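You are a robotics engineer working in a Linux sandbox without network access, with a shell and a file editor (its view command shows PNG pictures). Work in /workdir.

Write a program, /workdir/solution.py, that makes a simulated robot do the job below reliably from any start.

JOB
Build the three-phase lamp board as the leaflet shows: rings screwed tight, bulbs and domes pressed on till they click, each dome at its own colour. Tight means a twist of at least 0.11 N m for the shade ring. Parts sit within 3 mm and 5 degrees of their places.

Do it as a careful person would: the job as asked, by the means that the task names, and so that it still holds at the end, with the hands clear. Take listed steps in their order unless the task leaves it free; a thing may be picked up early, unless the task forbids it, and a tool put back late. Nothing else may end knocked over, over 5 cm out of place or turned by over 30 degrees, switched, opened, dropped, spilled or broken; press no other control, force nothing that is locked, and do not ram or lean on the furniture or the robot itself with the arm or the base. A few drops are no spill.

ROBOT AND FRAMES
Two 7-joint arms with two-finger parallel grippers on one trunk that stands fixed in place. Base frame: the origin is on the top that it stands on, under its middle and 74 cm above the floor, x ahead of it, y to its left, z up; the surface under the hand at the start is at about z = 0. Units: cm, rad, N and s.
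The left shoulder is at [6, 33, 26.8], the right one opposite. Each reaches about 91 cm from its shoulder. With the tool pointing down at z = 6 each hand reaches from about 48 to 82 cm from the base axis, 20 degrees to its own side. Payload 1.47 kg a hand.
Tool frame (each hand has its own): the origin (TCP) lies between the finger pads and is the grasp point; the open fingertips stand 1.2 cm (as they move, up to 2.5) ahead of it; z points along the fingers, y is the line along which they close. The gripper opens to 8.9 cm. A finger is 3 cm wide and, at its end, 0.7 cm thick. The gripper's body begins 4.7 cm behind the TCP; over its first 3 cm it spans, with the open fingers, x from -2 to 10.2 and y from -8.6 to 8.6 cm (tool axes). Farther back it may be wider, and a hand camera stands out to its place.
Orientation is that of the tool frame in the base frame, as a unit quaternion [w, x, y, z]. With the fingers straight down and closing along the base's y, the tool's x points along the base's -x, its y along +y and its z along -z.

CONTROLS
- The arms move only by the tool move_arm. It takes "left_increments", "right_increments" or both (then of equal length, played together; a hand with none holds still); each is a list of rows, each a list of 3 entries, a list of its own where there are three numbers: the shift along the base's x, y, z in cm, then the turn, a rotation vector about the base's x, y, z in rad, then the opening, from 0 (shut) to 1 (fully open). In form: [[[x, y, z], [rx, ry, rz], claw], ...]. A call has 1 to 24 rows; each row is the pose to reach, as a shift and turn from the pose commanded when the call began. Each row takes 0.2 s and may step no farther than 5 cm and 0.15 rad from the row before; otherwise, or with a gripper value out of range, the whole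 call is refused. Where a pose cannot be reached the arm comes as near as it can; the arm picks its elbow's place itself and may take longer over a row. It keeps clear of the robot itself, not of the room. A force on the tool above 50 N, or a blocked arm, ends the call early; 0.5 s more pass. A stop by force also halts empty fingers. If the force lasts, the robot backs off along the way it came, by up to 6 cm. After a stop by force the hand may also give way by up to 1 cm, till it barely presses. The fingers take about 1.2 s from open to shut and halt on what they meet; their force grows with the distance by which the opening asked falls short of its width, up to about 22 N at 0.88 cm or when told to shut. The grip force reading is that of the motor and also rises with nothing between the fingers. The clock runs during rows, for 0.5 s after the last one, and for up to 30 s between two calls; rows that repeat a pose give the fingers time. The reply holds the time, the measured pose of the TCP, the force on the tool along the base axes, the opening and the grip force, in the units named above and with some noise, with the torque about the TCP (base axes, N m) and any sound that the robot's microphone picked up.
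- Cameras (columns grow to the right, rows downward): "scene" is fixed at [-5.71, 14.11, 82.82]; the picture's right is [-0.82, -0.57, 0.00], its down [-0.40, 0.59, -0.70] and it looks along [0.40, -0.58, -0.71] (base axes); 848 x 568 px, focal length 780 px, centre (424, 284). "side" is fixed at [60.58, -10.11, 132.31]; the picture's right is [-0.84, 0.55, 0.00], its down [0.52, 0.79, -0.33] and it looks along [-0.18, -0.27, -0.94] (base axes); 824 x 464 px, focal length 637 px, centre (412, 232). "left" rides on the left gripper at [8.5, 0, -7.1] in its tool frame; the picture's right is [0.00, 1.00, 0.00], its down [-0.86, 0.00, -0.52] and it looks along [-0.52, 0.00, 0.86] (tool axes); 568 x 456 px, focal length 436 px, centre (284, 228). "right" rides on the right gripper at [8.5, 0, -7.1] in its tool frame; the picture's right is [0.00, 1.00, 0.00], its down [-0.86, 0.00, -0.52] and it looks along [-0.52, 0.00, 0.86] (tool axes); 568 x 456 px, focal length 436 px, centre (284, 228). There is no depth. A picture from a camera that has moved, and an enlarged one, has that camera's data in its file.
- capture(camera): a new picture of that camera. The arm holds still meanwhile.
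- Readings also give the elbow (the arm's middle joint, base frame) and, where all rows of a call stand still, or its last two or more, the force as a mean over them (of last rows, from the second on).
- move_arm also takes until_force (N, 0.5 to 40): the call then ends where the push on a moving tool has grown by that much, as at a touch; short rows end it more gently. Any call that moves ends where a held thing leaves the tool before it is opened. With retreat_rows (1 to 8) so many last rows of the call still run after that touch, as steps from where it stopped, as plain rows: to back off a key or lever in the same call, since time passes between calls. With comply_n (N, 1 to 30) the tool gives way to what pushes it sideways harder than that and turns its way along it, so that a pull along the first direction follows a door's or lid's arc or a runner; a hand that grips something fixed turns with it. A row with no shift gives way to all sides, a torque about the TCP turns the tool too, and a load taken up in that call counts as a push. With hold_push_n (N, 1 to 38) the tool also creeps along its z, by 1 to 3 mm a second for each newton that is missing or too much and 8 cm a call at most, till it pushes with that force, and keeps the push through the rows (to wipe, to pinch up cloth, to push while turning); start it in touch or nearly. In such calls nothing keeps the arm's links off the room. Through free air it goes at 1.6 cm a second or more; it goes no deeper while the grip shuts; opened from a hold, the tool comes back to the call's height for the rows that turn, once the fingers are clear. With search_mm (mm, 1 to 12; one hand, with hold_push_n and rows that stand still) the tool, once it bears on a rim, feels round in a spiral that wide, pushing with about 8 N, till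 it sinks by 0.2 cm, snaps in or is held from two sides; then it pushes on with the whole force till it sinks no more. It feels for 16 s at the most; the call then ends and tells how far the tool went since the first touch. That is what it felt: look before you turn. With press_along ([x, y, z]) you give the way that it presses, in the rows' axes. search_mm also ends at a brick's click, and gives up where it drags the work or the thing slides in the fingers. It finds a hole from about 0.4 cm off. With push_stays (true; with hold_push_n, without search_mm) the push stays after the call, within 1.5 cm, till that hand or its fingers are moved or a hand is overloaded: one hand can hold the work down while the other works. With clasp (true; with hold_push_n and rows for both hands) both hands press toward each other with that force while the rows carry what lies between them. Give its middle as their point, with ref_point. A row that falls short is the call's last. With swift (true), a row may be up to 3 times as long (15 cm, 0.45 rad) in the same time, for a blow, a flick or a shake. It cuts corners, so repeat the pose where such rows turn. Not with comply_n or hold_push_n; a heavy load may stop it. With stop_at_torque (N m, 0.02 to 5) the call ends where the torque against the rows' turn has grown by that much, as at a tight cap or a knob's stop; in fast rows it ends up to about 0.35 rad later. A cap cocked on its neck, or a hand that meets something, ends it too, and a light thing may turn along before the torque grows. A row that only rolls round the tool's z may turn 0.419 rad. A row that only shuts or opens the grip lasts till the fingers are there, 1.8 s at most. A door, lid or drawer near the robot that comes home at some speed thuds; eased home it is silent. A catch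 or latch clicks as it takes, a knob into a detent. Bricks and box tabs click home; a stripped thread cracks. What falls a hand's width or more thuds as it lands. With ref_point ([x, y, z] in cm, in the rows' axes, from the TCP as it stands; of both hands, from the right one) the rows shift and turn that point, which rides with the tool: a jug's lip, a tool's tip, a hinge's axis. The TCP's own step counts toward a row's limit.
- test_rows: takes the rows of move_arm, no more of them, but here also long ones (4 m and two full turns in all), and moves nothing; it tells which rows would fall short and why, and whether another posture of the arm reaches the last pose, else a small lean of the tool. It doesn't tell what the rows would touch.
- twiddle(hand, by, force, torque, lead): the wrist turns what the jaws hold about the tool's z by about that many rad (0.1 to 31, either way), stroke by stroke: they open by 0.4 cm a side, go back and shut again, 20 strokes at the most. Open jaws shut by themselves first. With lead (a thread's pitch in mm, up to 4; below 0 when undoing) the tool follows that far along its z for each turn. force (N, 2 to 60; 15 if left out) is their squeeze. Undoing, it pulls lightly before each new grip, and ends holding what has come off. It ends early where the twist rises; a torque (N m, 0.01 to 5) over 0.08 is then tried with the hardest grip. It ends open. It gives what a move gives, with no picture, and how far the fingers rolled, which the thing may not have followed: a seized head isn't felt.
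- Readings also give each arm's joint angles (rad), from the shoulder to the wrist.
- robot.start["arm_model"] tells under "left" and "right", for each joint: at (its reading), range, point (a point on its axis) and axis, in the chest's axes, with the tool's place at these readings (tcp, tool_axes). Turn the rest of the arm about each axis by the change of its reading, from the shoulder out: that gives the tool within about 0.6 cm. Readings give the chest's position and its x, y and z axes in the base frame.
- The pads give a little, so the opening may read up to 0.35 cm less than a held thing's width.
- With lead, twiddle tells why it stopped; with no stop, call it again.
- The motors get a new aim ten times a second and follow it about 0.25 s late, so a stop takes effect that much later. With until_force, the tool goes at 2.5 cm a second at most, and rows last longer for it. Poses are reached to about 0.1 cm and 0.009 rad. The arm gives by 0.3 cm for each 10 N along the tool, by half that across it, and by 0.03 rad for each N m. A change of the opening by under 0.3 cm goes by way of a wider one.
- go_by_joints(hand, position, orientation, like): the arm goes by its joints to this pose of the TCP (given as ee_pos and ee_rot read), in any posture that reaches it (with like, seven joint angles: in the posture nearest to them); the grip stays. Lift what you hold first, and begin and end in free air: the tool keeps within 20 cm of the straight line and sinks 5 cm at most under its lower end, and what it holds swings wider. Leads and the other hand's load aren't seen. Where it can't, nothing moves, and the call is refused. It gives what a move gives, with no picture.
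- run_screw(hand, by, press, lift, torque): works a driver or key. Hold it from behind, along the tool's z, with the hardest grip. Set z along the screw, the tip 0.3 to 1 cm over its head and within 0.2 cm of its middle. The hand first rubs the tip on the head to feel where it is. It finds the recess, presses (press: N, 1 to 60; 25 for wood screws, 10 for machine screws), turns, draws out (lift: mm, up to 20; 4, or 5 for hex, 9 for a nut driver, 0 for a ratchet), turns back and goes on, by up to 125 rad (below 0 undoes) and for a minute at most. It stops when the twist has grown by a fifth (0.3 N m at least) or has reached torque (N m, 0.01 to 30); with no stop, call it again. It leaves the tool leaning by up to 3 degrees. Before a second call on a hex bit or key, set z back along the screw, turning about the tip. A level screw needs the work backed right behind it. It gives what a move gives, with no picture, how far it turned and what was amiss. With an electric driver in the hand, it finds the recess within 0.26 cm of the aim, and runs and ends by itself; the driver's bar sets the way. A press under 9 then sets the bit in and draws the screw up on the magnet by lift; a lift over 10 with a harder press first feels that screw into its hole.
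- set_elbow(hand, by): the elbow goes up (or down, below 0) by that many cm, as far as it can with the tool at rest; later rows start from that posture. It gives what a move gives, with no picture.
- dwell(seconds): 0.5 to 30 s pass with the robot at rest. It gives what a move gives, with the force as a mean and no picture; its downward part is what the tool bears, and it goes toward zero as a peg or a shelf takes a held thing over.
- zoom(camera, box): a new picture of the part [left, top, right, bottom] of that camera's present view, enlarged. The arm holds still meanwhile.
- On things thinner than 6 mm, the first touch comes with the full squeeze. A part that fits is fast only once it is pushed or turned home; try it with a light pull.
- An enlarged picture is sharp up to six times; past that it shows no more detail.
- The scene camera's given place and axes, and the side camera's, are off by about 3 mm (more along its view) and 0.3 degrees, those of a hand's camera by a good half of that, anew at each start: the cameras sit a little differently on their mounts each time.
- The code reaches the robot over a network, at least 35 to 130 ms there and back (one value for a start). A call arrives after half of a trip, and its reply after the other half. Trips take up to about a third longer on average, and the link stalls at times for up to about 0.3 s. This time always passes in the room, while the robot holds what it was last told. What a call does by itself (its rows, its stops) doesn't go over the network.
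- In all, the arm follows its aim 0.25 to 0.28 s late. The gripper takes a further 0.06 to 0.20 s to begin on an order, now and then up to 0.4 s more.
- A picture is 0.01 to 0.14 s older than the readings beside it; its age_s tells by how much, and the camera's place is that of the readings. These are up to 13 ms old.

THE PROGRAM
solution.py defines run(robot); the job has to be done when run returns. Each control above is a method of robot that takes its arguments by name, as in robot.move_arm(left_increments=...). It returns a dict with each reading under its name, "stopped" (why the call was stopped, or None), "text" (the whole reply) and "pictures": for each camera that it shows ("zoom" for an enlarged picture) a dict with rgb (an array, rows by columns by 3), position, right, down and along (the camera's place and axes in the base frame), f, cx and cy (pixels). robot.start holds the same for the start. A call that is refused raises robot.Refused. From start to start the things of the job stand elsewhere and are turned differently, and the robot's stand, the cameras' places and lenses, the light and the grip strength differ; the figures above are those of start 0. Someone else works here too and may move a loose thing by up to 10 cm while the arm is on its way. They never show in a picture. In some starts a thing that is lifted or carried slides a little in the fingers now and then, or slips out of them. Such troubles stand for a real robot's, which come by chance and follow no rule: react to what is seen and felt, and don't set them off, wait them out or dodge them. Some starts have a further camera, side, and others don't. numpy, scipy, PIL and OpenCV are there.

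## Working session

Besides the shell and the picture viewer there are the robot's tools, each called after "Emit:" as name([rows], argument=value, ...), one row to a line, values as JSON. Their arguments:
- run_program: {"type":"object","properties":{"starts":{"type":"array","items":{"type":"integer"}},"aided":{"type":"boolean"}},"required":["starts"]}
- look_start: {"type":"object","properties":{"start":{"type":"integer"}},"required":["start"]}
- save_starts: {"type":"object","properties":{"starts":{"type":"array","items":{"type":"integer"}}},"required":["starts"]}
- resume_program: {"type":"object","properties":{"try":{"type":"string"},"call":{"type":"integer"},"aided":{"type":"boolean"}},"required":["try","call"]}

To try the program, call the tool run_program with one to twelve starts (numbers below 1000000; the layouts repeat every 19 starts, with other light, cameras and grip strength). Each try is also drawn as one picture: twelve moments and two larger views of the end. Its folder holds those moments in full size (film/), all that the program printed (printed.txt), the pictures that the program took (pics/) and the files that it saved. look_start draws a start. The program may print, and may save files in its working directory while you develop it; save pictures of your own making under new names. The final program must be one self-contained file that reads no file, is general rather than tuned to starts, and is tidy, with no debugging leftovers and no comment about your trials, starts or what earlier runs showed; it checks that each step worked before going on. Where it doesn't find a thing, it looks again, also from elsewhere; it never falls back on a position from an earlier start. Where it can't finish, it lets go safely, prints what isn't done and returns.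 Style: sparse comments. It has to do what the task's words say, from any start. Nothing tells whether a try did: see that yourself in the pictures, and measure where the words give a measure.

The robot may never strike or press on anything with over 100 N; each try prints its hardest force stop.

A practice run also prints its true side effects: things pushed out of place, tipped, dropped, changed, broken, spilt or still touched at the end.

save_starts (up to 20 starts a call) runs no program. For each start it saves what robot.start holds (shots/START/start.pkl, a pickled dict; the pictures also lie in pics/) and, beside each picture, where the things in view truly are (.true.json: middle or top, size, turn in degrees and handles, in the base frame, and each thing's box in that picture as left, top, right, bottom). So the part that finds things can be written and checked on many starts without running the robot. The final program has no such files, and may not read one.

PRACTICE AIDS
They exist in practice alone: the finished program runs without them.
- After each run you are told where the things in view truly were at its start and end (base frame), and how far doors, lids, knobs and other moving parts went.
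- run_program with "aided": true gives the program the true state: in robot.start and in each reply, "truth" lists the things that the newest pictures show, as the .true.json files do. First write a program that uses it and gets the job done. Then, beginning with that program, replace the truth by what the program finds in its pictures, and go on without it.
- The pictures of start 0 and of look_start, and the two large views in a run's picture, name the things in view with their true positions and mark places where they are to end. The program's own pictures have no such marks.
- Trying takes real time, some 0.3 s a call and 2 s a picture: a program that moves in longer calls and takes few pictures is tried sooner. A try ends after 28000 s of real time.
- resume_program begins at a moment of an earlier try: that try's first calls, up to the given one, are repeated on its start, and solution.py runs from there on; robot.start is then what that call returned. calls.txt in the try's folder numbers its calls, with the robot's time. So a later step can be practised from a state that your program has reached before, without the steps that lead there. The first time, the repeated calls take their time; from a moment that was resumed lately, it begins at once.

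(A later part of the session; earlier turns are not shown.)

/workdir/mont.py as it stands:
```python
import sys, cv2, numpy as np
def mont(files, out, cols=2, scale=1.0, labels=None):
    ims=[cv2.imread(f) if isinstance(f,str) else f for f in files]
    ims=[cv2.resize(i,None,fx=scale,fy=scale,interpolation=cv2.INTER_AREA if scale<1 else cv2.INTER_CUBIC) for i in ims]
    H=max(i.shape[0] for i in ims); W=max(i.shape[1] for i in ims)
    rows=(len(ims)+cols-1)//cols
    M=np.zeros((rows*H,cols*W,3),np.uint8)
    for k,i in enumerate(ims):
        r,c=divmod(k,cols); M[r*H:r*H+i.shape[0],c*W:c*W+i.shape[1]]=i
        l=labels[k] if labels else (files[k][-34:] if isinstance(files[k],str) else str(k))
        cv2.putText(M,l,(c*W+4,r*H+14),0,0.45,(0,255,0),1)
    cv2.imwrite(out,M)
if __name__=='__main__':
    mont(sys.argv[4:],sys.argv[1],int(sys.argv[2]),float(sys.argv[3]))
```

View /workdir/v/a.png

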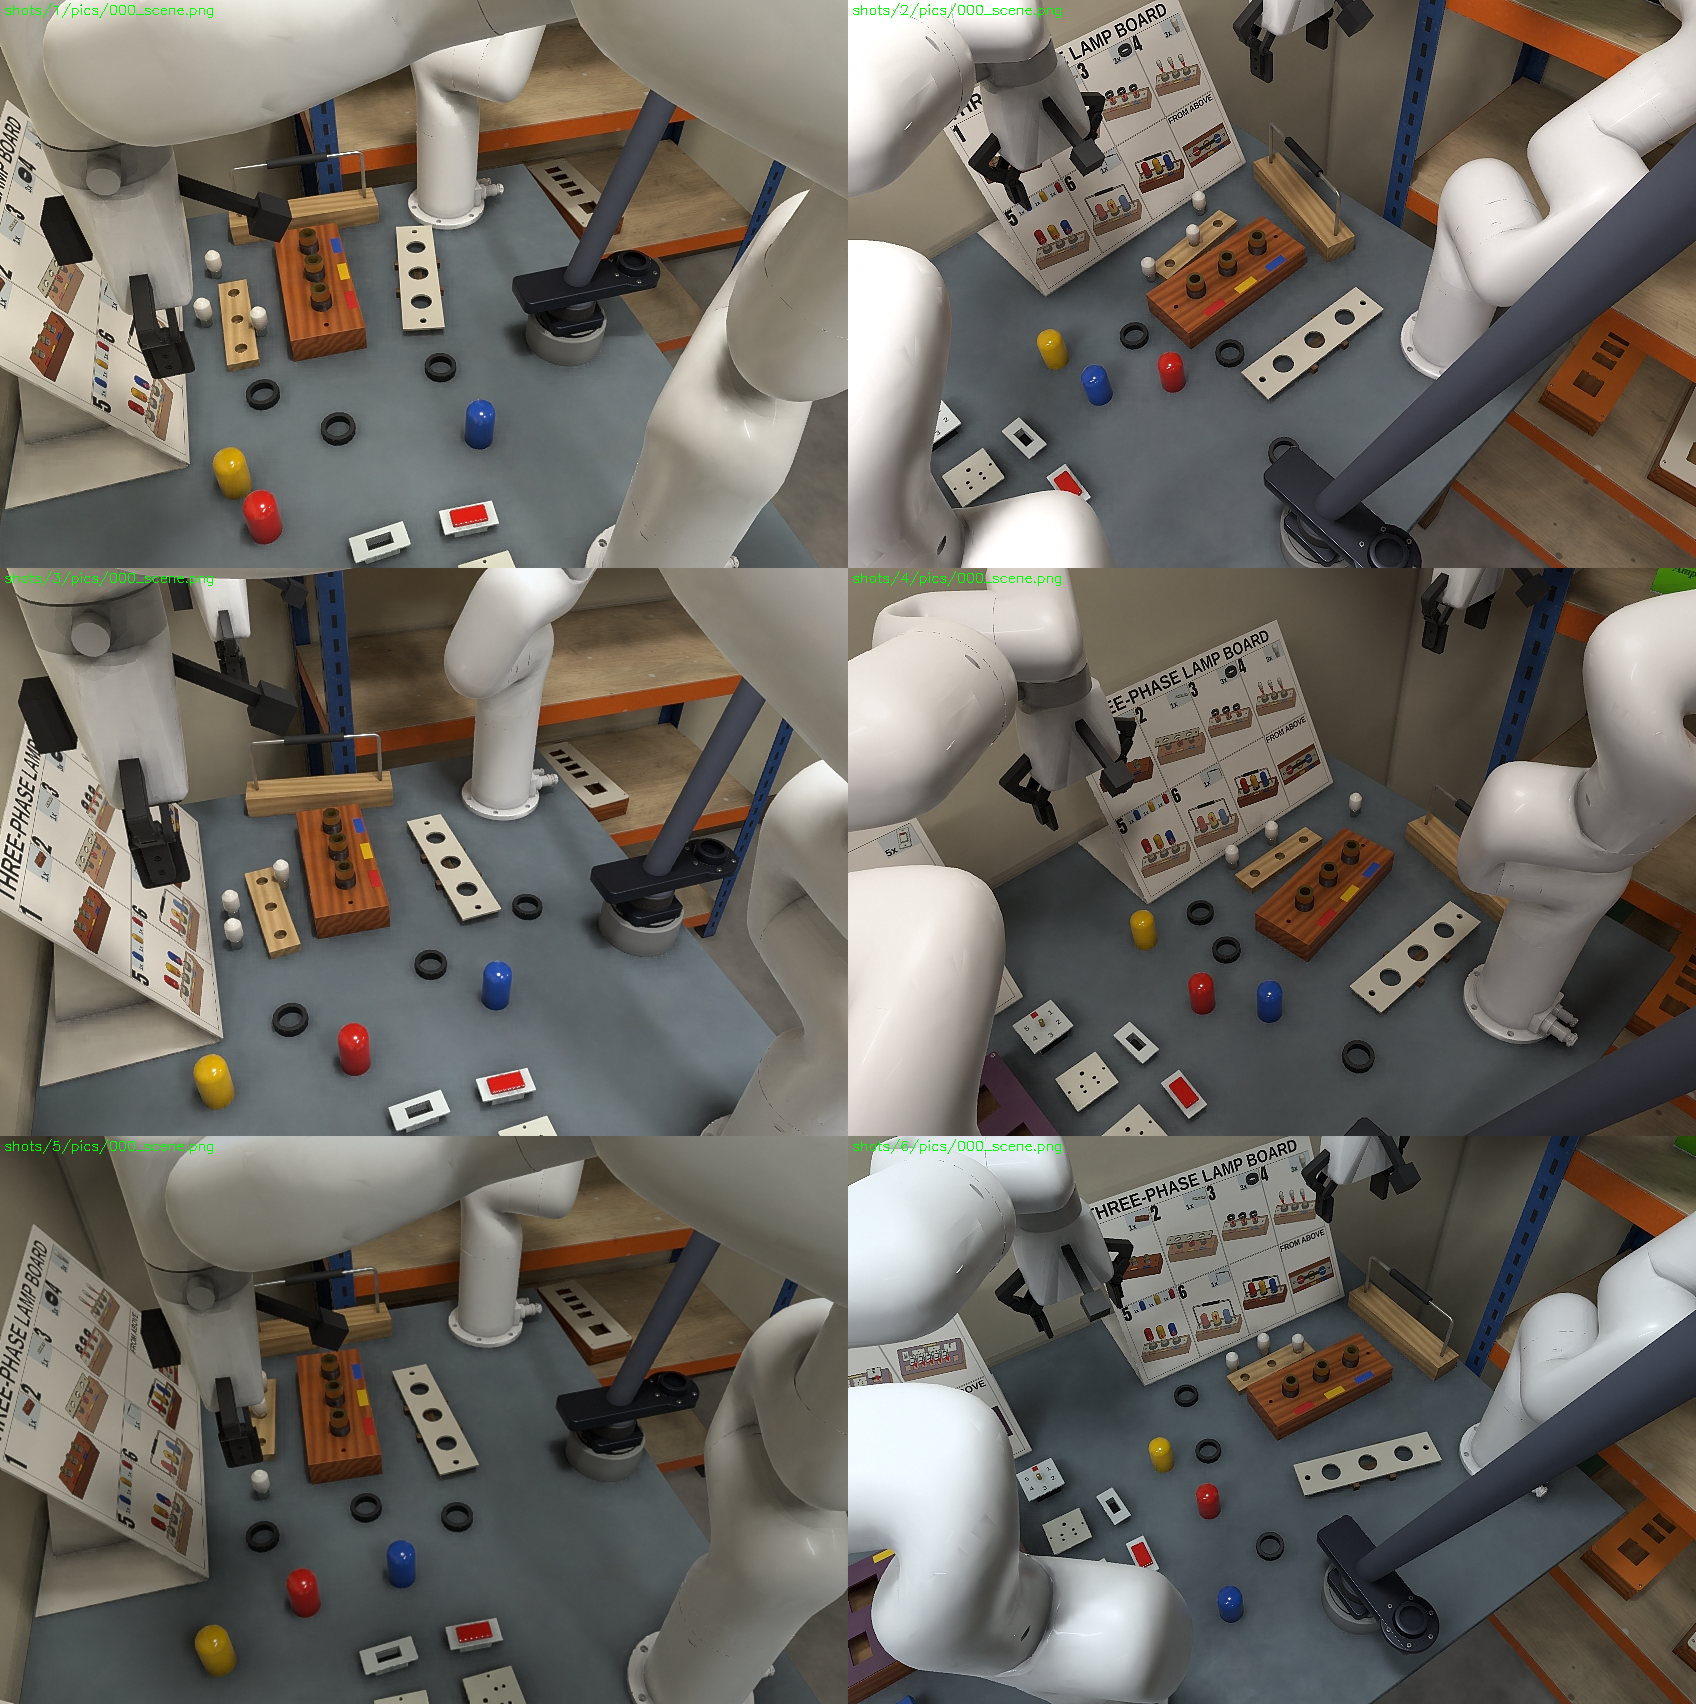

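View /workdir/v/b.png

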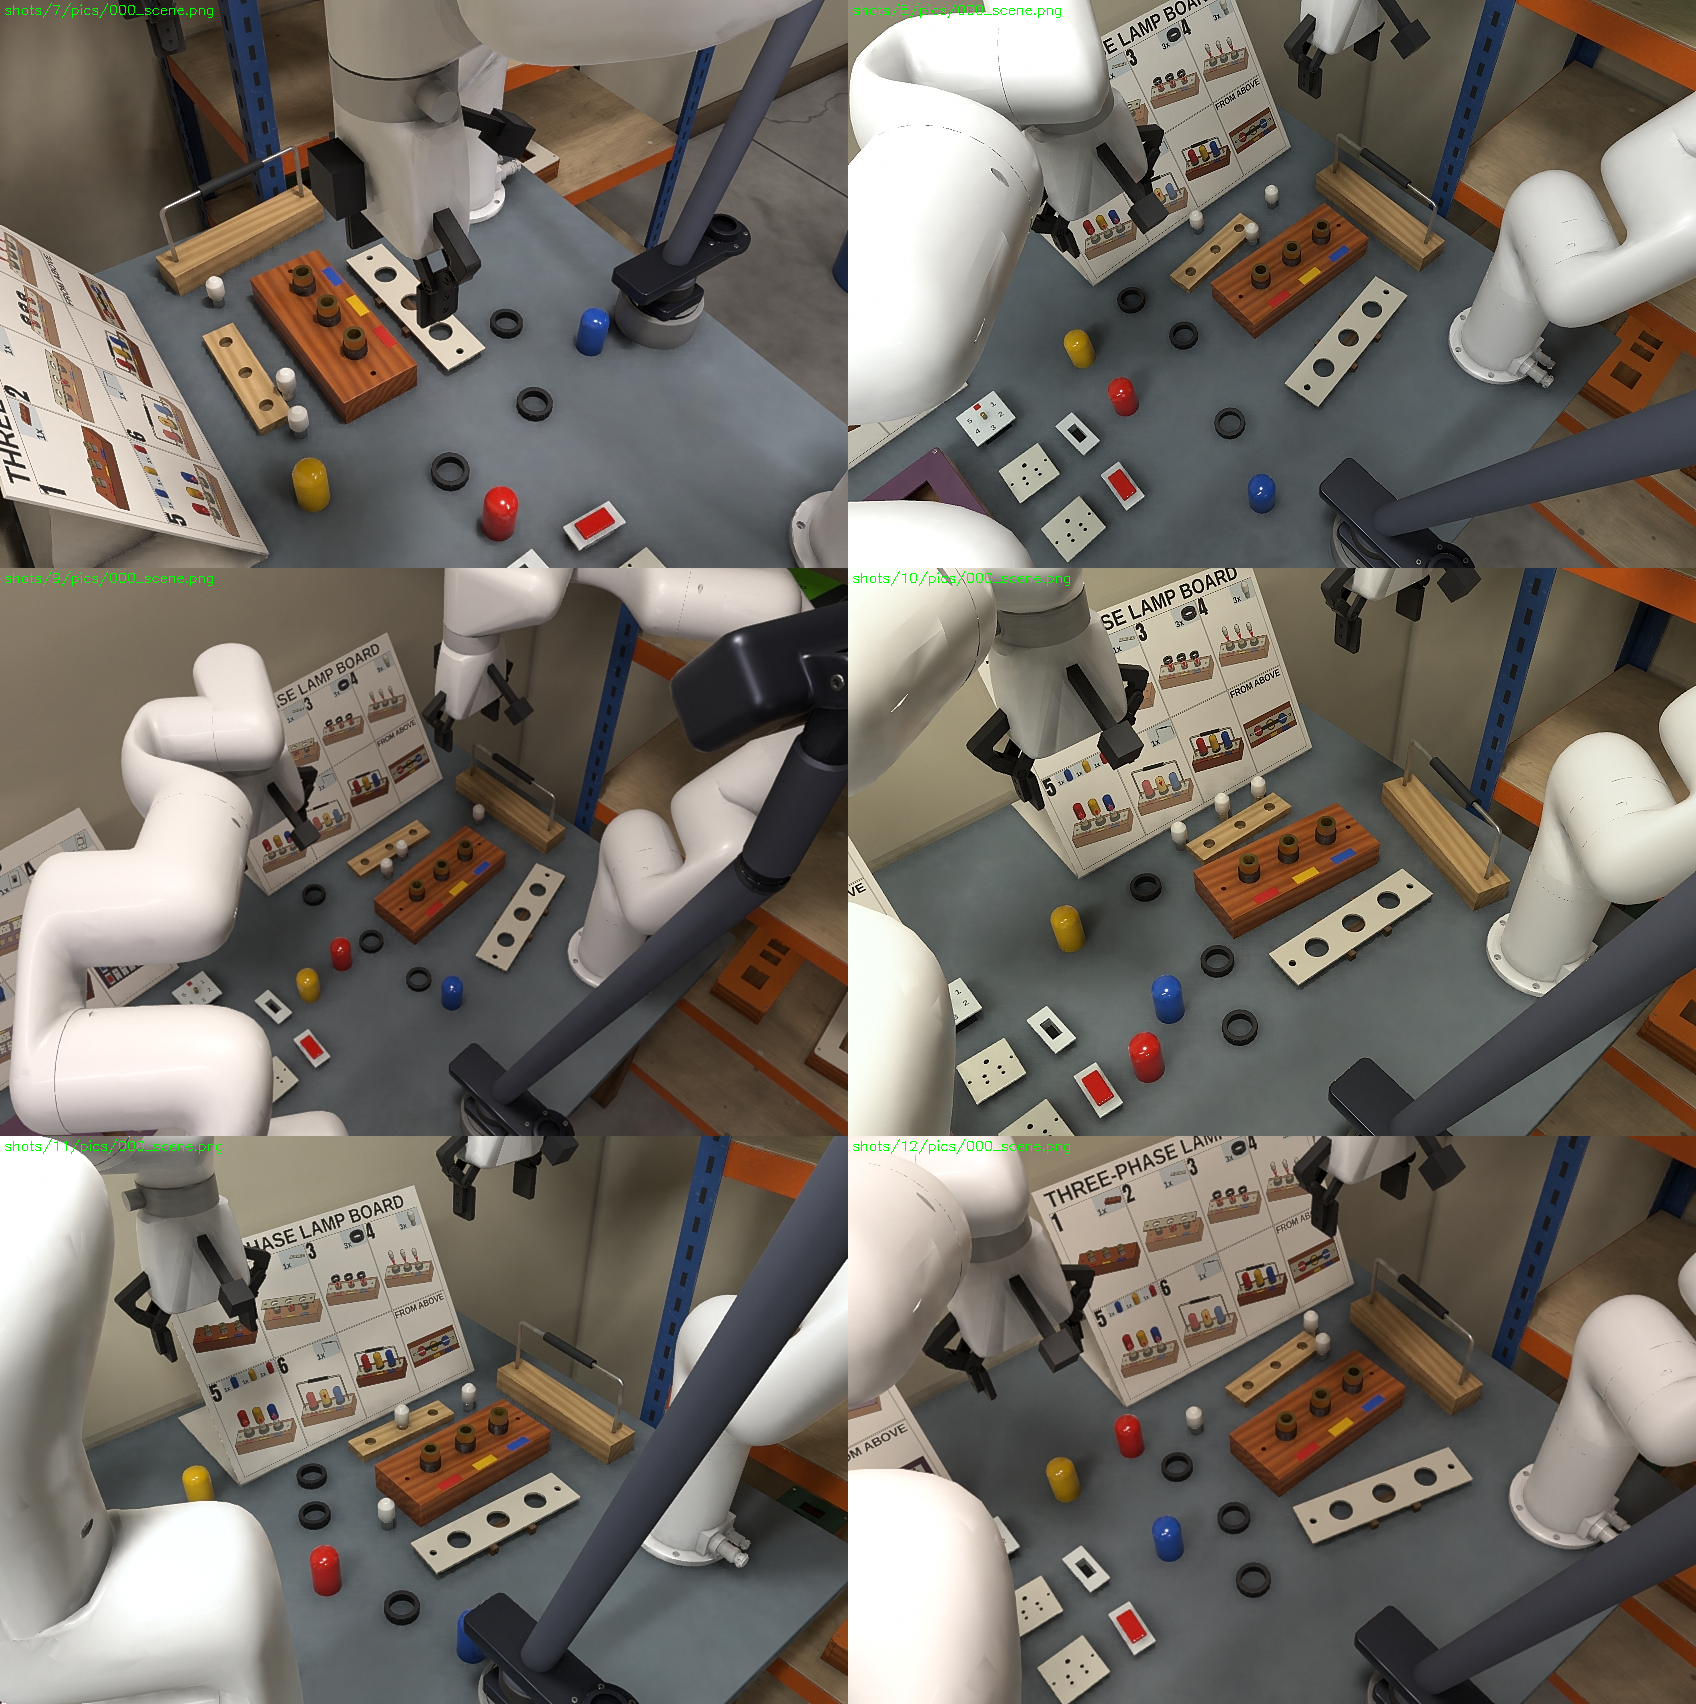

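View /workdir/v/c.png

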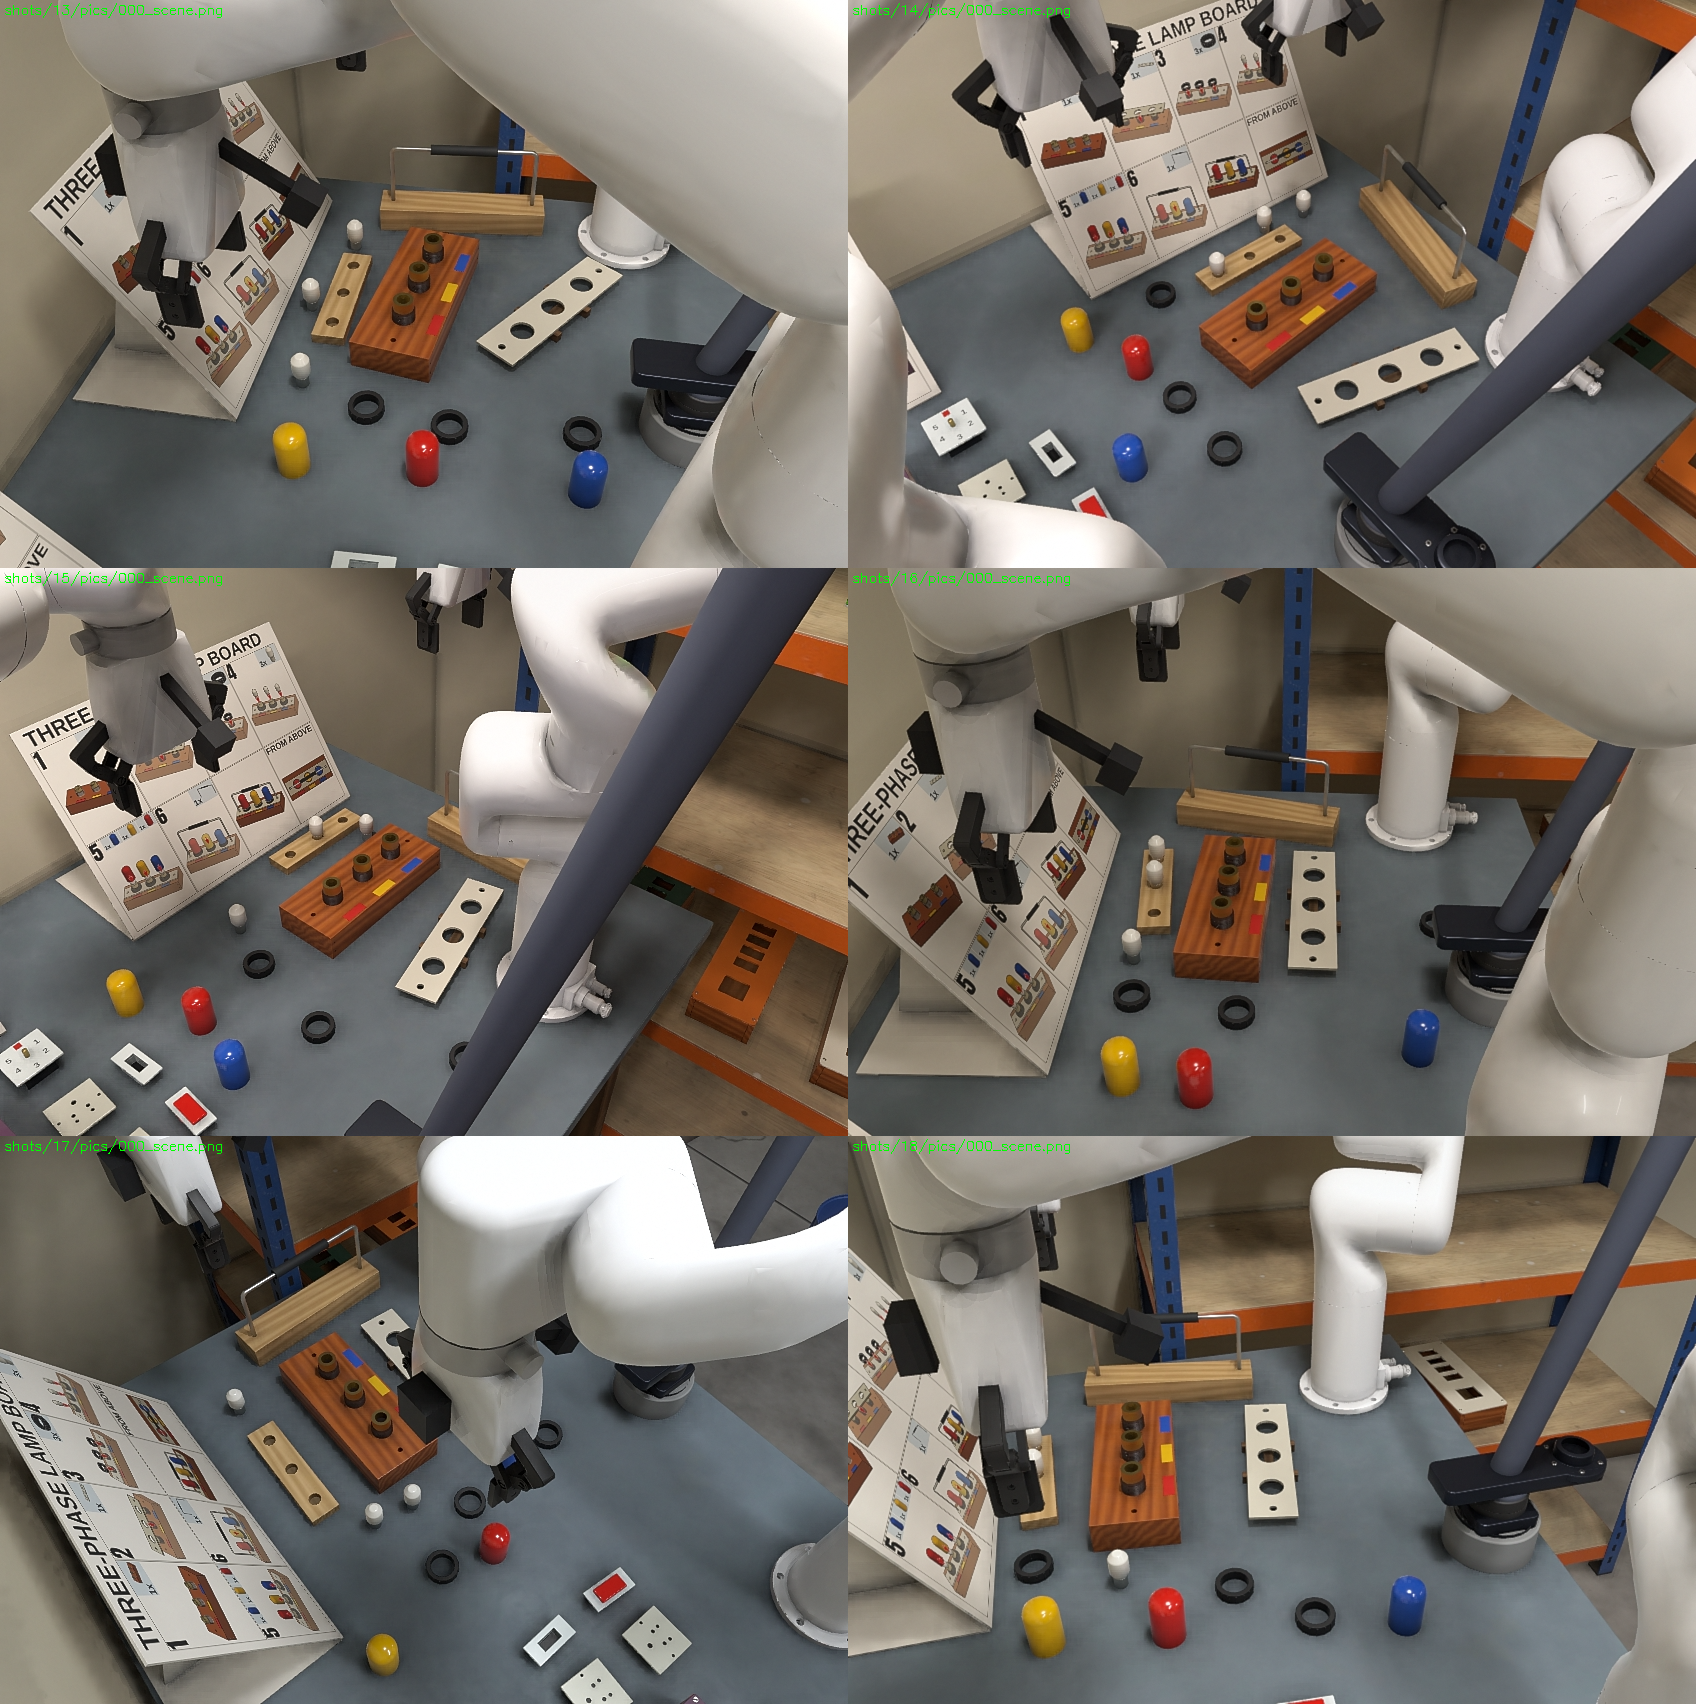

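```bash
cd /workdir; cat > solution.py <<'E'
import numpy as np, cv2, json
from scipy.spatial.transform import Rotation as Rot

def save(n, p):
    cv2.imwrite(n + '.png', p['rgb'][:, :, ::-1])

def run(robot):
    print([a for a in dir(robot) if not a.startswith('_')])
    print(robot.start.keys())
    print(json.dumps(robot.start.get('truth'))[:600])
    r = robot.zoom(camera='scene', box=[110, 20, 430, 360]); save('leaf', r['pictures']['zoom'])
    print(r['text']); print({k: (v if k != 'rgb' else v.shape) for k, v in r['pictures']['zoom'].items()})
    r = robot.zoom(camera='scene', box=[130, 110, 300, 250]); save('leaf1', r['pictures']['zoom'])
    r = robot.zoom(camera='scene', box=[240, 40, 400, 180]); save('leaf2', r['pictures']['zoom'])
    r = robot.zoom(camera='scene', box=[180, 190, 340, 340]); save('leaf3', r['pictures']['zoom'])
    r = robot.zoom(camera='scene', box=[280, 130, 430, 260]); save('leaf4', r['pictures']['zoom'])
    r = robot.zoom(camera='scene', box=[310, 220, 510, 380]); save('board', r['pictures']['zoom'])
    r = robot.zoom(camera='right', box=[100, 20, 400, 240]); save('board2', r['pictures']['zoom'])
    print({k: (v if k != 'rgb' else v.shape) for k, v in r['pictures']['zoom'].items()})
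    r = robot.move_arm(right_increments=[[[-3, 0, 0], [0, 0, 0], 1], [[-6, 0, 0], [0, 0, 0], 1]])
    print(r['text']); print(r.keys(), r['pictures'].keys())
    r = robot.test_rows(right_increments=[[[-3, 0, 0], [0, 0, 0], 1], [[-22, 45, -30], [0, 0, 0], 1]])
    print(r)
    r = robot.capture(camera='right')
    print(r['text']); print(r.keys(), r['pictures'].keys())
E
```

```text
(no output)
```

Emit:
run_program(starts=[0], aided=true)

```text
start 0: the program ran to its end; ended at 2 s after 10 calls; force stops 0; side effects: none; picture: runs/002_start0/film.png
truly, at the start (base frame, cm): lamp board middle [37.3, -51.3, 3.5], turned -86.0 degrees; front plate middle [19.2, -50.3, 1.4], turned -57.0 degrees; guard bow middle [29.4, -69.1, 6.6], turned 9.0 degrees; shade ring middle [19.1, -33.3, 0.6], turned -42.0 degrees; push-in bulb middle [47.8, -39.8, 2.3], turned -165.0 degrees; red lamp dome middle [42.1, -26.4, 2.9], turned 138.0 degrees; shade ring middle [31.6, -34.4, 0.6], turned -69.0 degrees; push-in bulb middle [49.5, -48.5, 2.3], turned -37.0 degrees; yellow lamp dome middle [48.0, -20.8, 2.9], turned 88.0 degrees; shade ring middle [48.7, -34.0, 0.6], turned 85.0 degrees; push-in bulb middle [46.5, -55.0, 2.7], turned -90.0 degrees; blue lamp dome middle [30.8, -26.3, 2.9], turned -155.0 degrees; fan regulator middle [45.0, -5.7, 2.0], turned -90.0 degrees; clip-in socket middle [35.5, -5.7, 0.8], turned -93.0 degrees; fuse holder middle [35.5, -13.0, 0.9], turned -87.0 degrees; clip-in socket middle [26.0, -5.7, 0.8], turned -89.0 degrees
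truly, at the end (base frame, cm): lamp board middle [37.3, -51.3, 3.5], turned -86.0 degrees; front plate middle [19.2, -50.3, 1.4], turned -57.0 degrees; guard bow middle [29.4, -69.1, 6.6], turned 9.0 degrees; shade ring middle [19.1, -33.3, 0.6], turned -42.0 degrees; push-in bulb middle [47.8, -39.8, 2.3], turned -165.0 degrees; red lamp dome middle [42.1, -26.4, 2.9], turned 138.0 degrees; shade ring middle [31.6, -34.4, 0.6], turned -69.0 degrees; push-in bulb middle [49.5, -48.5, 2.3], turned -37.0 degrees; yellow lamp dome middle [48.0, -20.8, 2.9], turned 88.0 degrees; shade ring middle [48.7, -34.0, 0.6], turned 85.0 degrees; push-in bulb middle [46.5, -55.0, 2.7], turned -90.0 degrees; blue lamp dome middle [30.8, -26.3, 2.9], turned -155.0 degrees; fan regulator middle [45.0, -5.7, 2.0], turned -90.0 degrees; clip-in socket middle [35.5, -5.7, 0.8], turned -93.0 degrees; fuse holder middle [35.5, -13.0, 0.9], turned -87.0 degrees; clip-in socket middle [26.0, -5.7, 0.8], turned -89.0 degrees
uld meet the robot's body; short by 37.3 cm and 0.0 rad; another posture of the arm reaches the last pose)", 'right hand would fall short': "row 2 (row 2: the arm would meet the robot's body; short by 37.3 cm and 0.0 rad; another posture of the arm reaches the last pose)", 'truth': [{'name': 'lamp board', 'centre': [37.3, -51.3, 3.5], 'size': [23.0, 9.6, 7.0], 'yaw': -86.0, 'tilt': 0, 'foot_top_z': [0.0, 7.0]}, {'name': 'front plate', 'centre': [19.2, -50.3, 1.4], 'size': [22.4, 5.6, 0.4], 'yaw': -57.0, 'tilt': 0, 'foot_top_z': [1.2, 1.6]}, {'name': 'guard bow', 'centre': [29.4, -69.1, 6.6], 'size': [20.2, 1.4, 12.3], 'yaw': 9.0, 'tilt': 0, 'foot_top_z': [0.4, 12.7]}, {'name': 'shade ring', 'centre': [19.1, -33.3, 0.6], 'size': [4.0, 4.0, 1.2], 'yaw': -42.0, 'tilt': 0,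 'foot_top_z': [0.0, 1.2]}, {'name': 'push-in bulb', 'centre': [47.8, -39.8, 2.3], 'size': [2.1, 2.1, 4.6], 'yaw': -165.0, 'tilt': 0, 'foot_top_z': [0.0, 4.7]}, {'name': 'red lamp dome', 'centre': [42.1, -26.4, 2.9], 'size': [3.4, 3.4, 5.7], 'yaw': 138.0, 'tilt': 0, 'foot_top_z': [0.0, 5.7]}, {'name': 'shade ring', 'centre': [31.6, -34.4, 0.6], 'size': [4.0, 4.0, 1.2], 'yaw': -69.0, 'tilt': 0, 'foot_top_z': [0.0, 1.2]}, {'name': 'push-in bulb', 'centre': [49.5, -48.5, 2.3], 'size': [2.1, 2.1, 4.6], 'yaw': -37.0, 'tilt': 0, 'foot_top_z': [0.0, 4.7]}, {'name': 'yellow lamp dome', 'centre': [48.0, -20.8, 2.9], 'size': [3.4, 3.4, 5.7], 'yaw': 88.0, 'tilt': 0, 'foot_top_z': [0.0, 5.7]}, {'name': 'shade ring', 'centre': [48.7, -34.0, 0.6], 'size': [4.0, 4.0, 1.2], 'yaw': 85.0, 'tilt': 0, 'foot_top_z': [0.0, 1.2]}, {'name': 'push-in bulb', 'centre': [46.5, -55.0, 2.7], 'size': [2.1, 2.1, 4.6], 'yaw': -90.0, 'tilt': 0, 'foot_top_z': [0.4, 5.1]}, {'name': 'blue lamp dome', 'centre': [30.8, -26.3, 2.9], 'size': [3.4, 3.4, 5.7], 'yaw': -155.0, 'tilt': 0, 'foot_top_z': [0.0, 5.7]}, {'name': 'fan regulator', 'centre': [45.0, -5.7, 2.0], 'size': [5.6, 5.4, 4.0], 'yaw': -90.0, 'tilt': 0, 'foot_top_z': [0.0, 4.0]}, {'name': 'clip-in socket', 'centre': [35.5, -5.7, 0.8], 'size': [5.6, 5.4, 1.6], 'yaw': -93.0, 'tilt': 0, 'foot_top_z': [0.0, 1.6]}, {'name': 'fuse holder', 'centre': [35.5, -13.0, 0.9], 'size': [2.7, 5.8, 1.7], 'yaw': -87.0, 'tilt': 0, 'foot_top_z': [0.0, 1.7]}, {'name': 'clip-in socket', 'centre': [26.0, -5.7, 0.8], 'size': [5.6, 5.4, 1.6], 'yaw': -89.0, 'tilt': 0, 'foot_top_z': [0.0, 1.6]}], 'pictures': {}}
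taken
dict_keys(['stopped', 'text', 'taken', 'truth', 'pictures']) dict_keys(['right'])
```

```bash
cd /workdir; ls -R runs/002_start0; cut -c1-900 runs/002_start0/printed.txt | head -70; cat runs/002_start0/calls.txt | cut -c1-200; cd runs/002_start0; python3 ../../mont.py ../../v/a.png 2 1 leaf1.png leaf2.png leaf3.png leaf4.png;  python3 ../../mont.py ../../v/b.png 2 1 board.png board2.png
```

```text
runs/002_start0:
board.png
board2.png
calls.txt
film
film.png
leaf.png
leaf1.png
leaf2.png
leaf3.png
leaf4.png
pics
printed.txt
solution.py

runs/002_start0/film:
00_0s.png
01_0s.png
02_0s.png
03_0s.png
04_0s.png
05_0s.png
06_2s.png
07_2s.png
08_2s.png
09_2s.png
10_2s.png
11_2s.png

runs/002_start0/pics:
000_left.json
000_left.png
000_right.json
000_right.png
000_scene.json
000_scene.png
000_side.json
000_side.png
001_zoom.json
001_zoom.png
002_zoom.json
002_zoom.png
003_zoom.json
003_zoom.png
004_zoom.json
004_zoom.png
005_zoom.json
005_zoom.png
006_zoom.json
006_zoom.png
007_zoom.json
007_zoom.png
010_right.json
010_right.png
['Refused', 'start']
dict_keys(['stopped', 'text', 'time', 'left_ee_pos', 'left_ee_rot', 'left_wrist_force', 'left_moment', 'left_gripper_width', 'left_grip_force', 'left_joint angles', 'left_elbow', 'right_ee_pos', 'right_ee_rot', 'right_wrist_force', 'right_moment', 'right_gripper_width', 'right_grip_force', 'right_joint angles', 'right_elbow', 'chest position', 'chest axes', 'truth', 'pictures', 'arm_model'])
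[{"name": "lamp board", "centre": [37.3, -51.3, 3.5], "size": [23.0, 9.6, 7.0], "yaw": -86.0, "tilt": 0, "foot_top_z": [0.0, 7.0]}, {"name": "front plate", "centre": [19.2, -50.3, 1.4], "size": [22.4, 5.6, 0.4], "yaw": -57.0, "tilt": 0, "foot_top_z": [1.2, 1.6]}, {"name": "guard bow", "centre": [29.4, -69.1, 6.6], "size": [20.2, 1.4, 12.3], "yaw": 9.0, "tilt": 0, "foot_top_z": [0.4, 12.7]}, {"name": "shade ring", "centre": [19.1, -33.3, 0.6], "size": [4.0, 4.0, 1.2], "yaw": -42.0, "tilt": 0, "foot_top_z": [0.0, 1.2]}, {"name": "push-in bulb", "centre": [47.8, -39.8, 2.3], "size": [2.1, 2.1, 4.
1.67 times; it has an f, cx and cy of its own
{'position': array([-5.71, 14.11, 82.82]), 'right': array([-0.8247, -0.5655,  0.    ]), 'down': array([-0.4016,  0.5857, -0.7041]), 'along': array([ 0.3982, -0.5807, -0.7101]), 'f': 1303.5, 'cx': 681.3, 'cy': 441.0, 'age_s': 0.024, 'rgb': (568, 848, 3)}
{'position': array([ 26.4 , -48.54,  43.11]), 'right': array([-1.3e-03,  1.0e+00, -3.0e-04]), 'down': array([0.856 , 0.0013, 0.5169]), 'along': array([ 5.169e-01,  4.000e-04, -8.560e-01]), 'f': 825.2, 'cx': 348.4, 'cy': 413.5, 'age_s': 0.029, 'rgb': (456, 568, 3)}
time: 1.7
left_ee_pos: [38.94, -4.0, 28.28]
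left_ee_rot: [0.0, 0.0, 1.0, 0.0]
left_wrist_force: [0.2, 0.2, 0.2]
left_moment: [0.04, -0.01, -0.02]
left_gripper_width: 8.89
left_grip_force: 0.1
left_joint angles: [0.764, 0.059, 0.082, 1.813, -0.005, 1.269, -2.293]
left_elbow: [10.93, 28.13, 55.84]
right_ee_pos: [28.96, -48.43, 36.06]
right_ee_rot: [0.002, -0.001, 1.0, 0.0]
right_wrist_force: [-0.5, -0.8, -1.0]
right_moment: [0.02, 0.0, 0.0]
right_gripper_width: 8.86
right_grip_force: 0.1
right_joint angles: [-0.998, -0.709, 0.257, 2.243, 0.168, 1.59, 2.342]
right_elbow: [-1.01, -19.37, 52.47]
right joints allow a turn about the tool's z of: [2.094, -6.283]
chest position: [0.02, 0.0, 26.8]
chest axes: [[1.0, 0.0, 0.0], [0.0, 1.0, 0.0], [0.0, 0.0, 1.0]]
dict_keys(['stopped', 'text', 'time', 'left_ee_pos', 'left_ee_rot', 'left_wrist_force', 'left_moment', 'left_gripper_width', 'left_grip_force', 'left_joint angles', 'left_elbow', 'right_ee_pos', 'right_ee_rot', 'right_wrist_force', 'right_moment', 'right_gripper_width', 'right_grip_force', 'right_joint angles', 'right_elbow', "right joints allow a turn about the tool's z of", 'chest position', 'chest axes', 'truth', 'pictures']) dict_keys([])
{'stopped': None, 'text': "right hand would fall short: row 2 (row 2: the arm would meet the robot's body; short by 37.3 cm and 0.0 rad; another posture of the arm reaches the last pose)", 'right hand would fall short': "row 2 (row 2: the arm would meet the robot's body; short by 37.3 cm and 0.0 rad; another posture of the arm reaches the last pose)", 'truth': [{'name': 'lamp board', 'centre': [37.3, -51.3, 3.5], 'size': [23.0, 9.6, 7.0], 'yaw': -86.0, 'tilt': 0, 'foot_top_z': [0.0, 7.0]}, {'name': 'front plate', 'centre': [19.2, -50.3, 1.4], 'size': [22.4, 5.6, 0.4], 'yaw': -57.0, 'tilt': 0, 'foot_top_z': [1.2, 1.6]}, {'name': 'guard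 bow', 'centre': [29.4, -69.1, 6.6], 'size': [20.2, 1.4, 12.3], 'yaw': 9.0, 'tilt': 0, 'foot_top_z': [0.4, 12.7]}, {'name': 'shade ring', 'centre': [19.1, -33.3, 0.6], 'size': [4.0, 4.0, 1.2], 'yaw': -42.0, 'tilt': 0, 'foot_top_z': [0.0, 1.2]}, {'name': 'pus
taken
dict_keys(['stopped', 'text', 'taken', 'truth', 'pictures']) dict_keys(['right'])
1 0.1 s zoom
2 0.2 s zoom
3 0.3 s zoom
4 0.4 s zoom
5 0.5 s zoom
6 0.6 s zoom
7 0.7 s zoom
8 1.7 s move_arm
9 1.8 s test_rows
10 1.8 s capture
```

View /workdir/v/a.png

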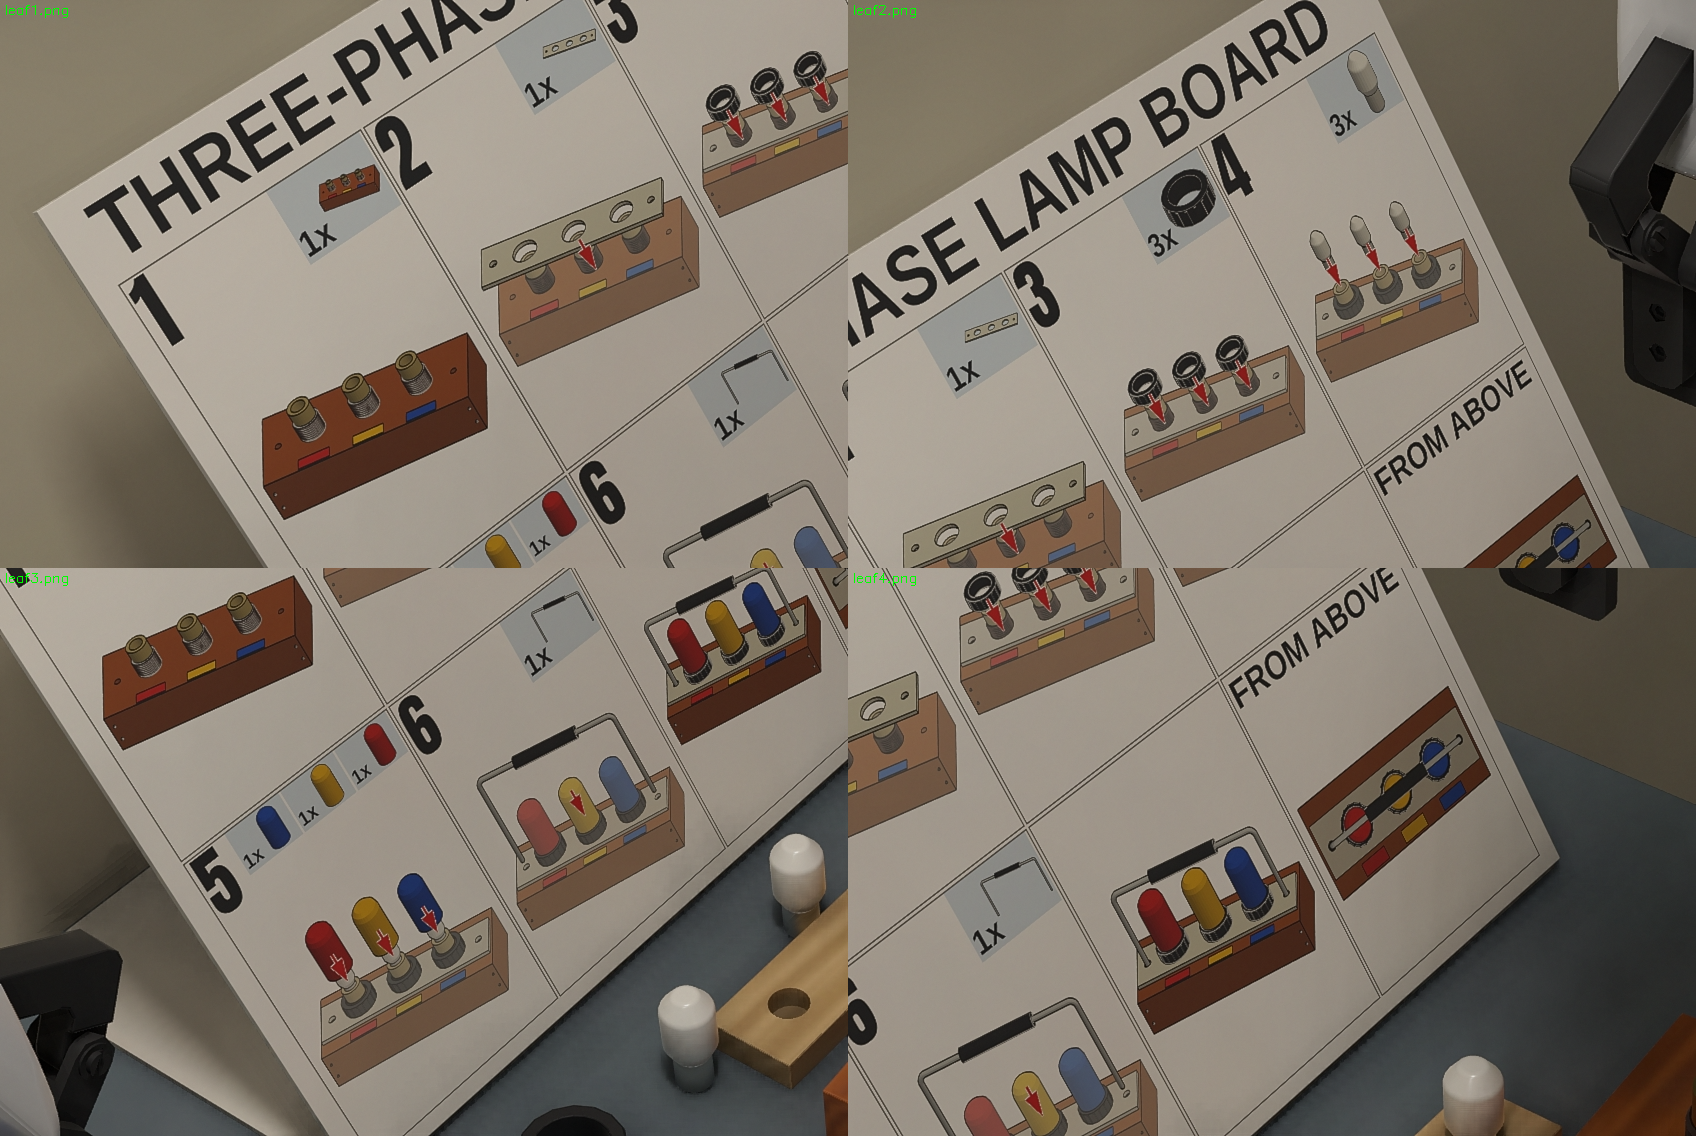

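View /workdir/v/b.png

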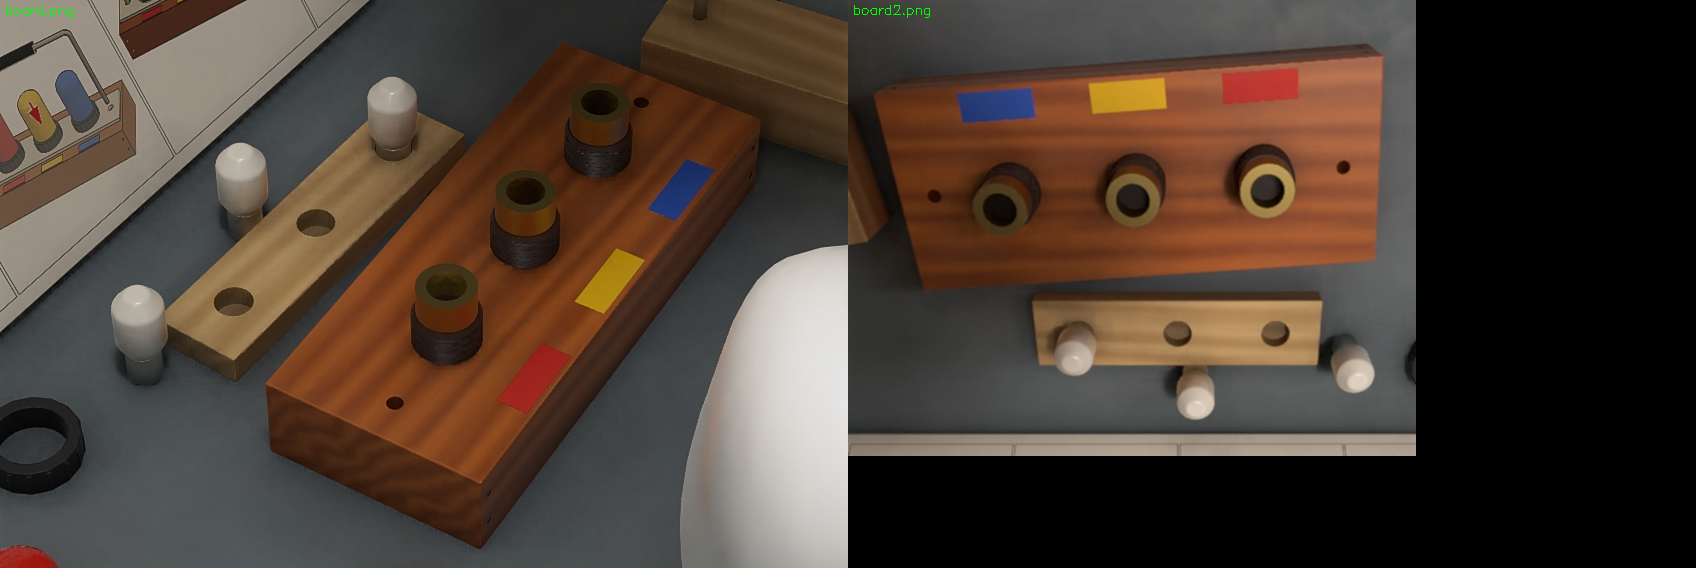

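Emit:
look_start(start=16)

```text
time: 0.0
left_ee_pos: [44.78, 11.6, 26.34]
left_ee_rot: [0.0, 0.0, 1.0, 0.0]
left_wrist_force: [-0.5, -0.3, 0.7]
left_moment: [0.0, 0.02, -0.02]
left_gripper_width: 8.86
left_grip_force: 0.0
left_joint angles: [0.469, -0.11, 0.033, 2.059, 0.003, 1.192, -2.641]
left_elbow: [7.8, 31.82, 56.32]
right_ee_pos: [38.95, -24.95, 28.83]
right_ee_rot: [0.0, 0.0, 1.0, 0.0]
right_wrist_force: [0.0, -0.4, 0.3]
right_moment: [-0.01, -0.01, 0.01]
right_gripper_width: 8.88
right_grip_force: 0.1
right_joint angles: [0.724, -0.522, -0.391, 2.314, -0.197, 1.321, -2.71]
right_elbow: [-0.32, -41.62, 54.59]
chest position: [-0.01, -0.0, 26.8]
chest axes: [[1.0, 0.0, 0.0], [0.0, 1.0, 0.0], [0.0, 0.0, 1.0]]
pictures: runs/003_start16/pics/000_scene.png, runs/003_start16/pics/000_right.png, runs/003_start16/pics/000_left.png, runs/003_start16/pics/000_side.png
```

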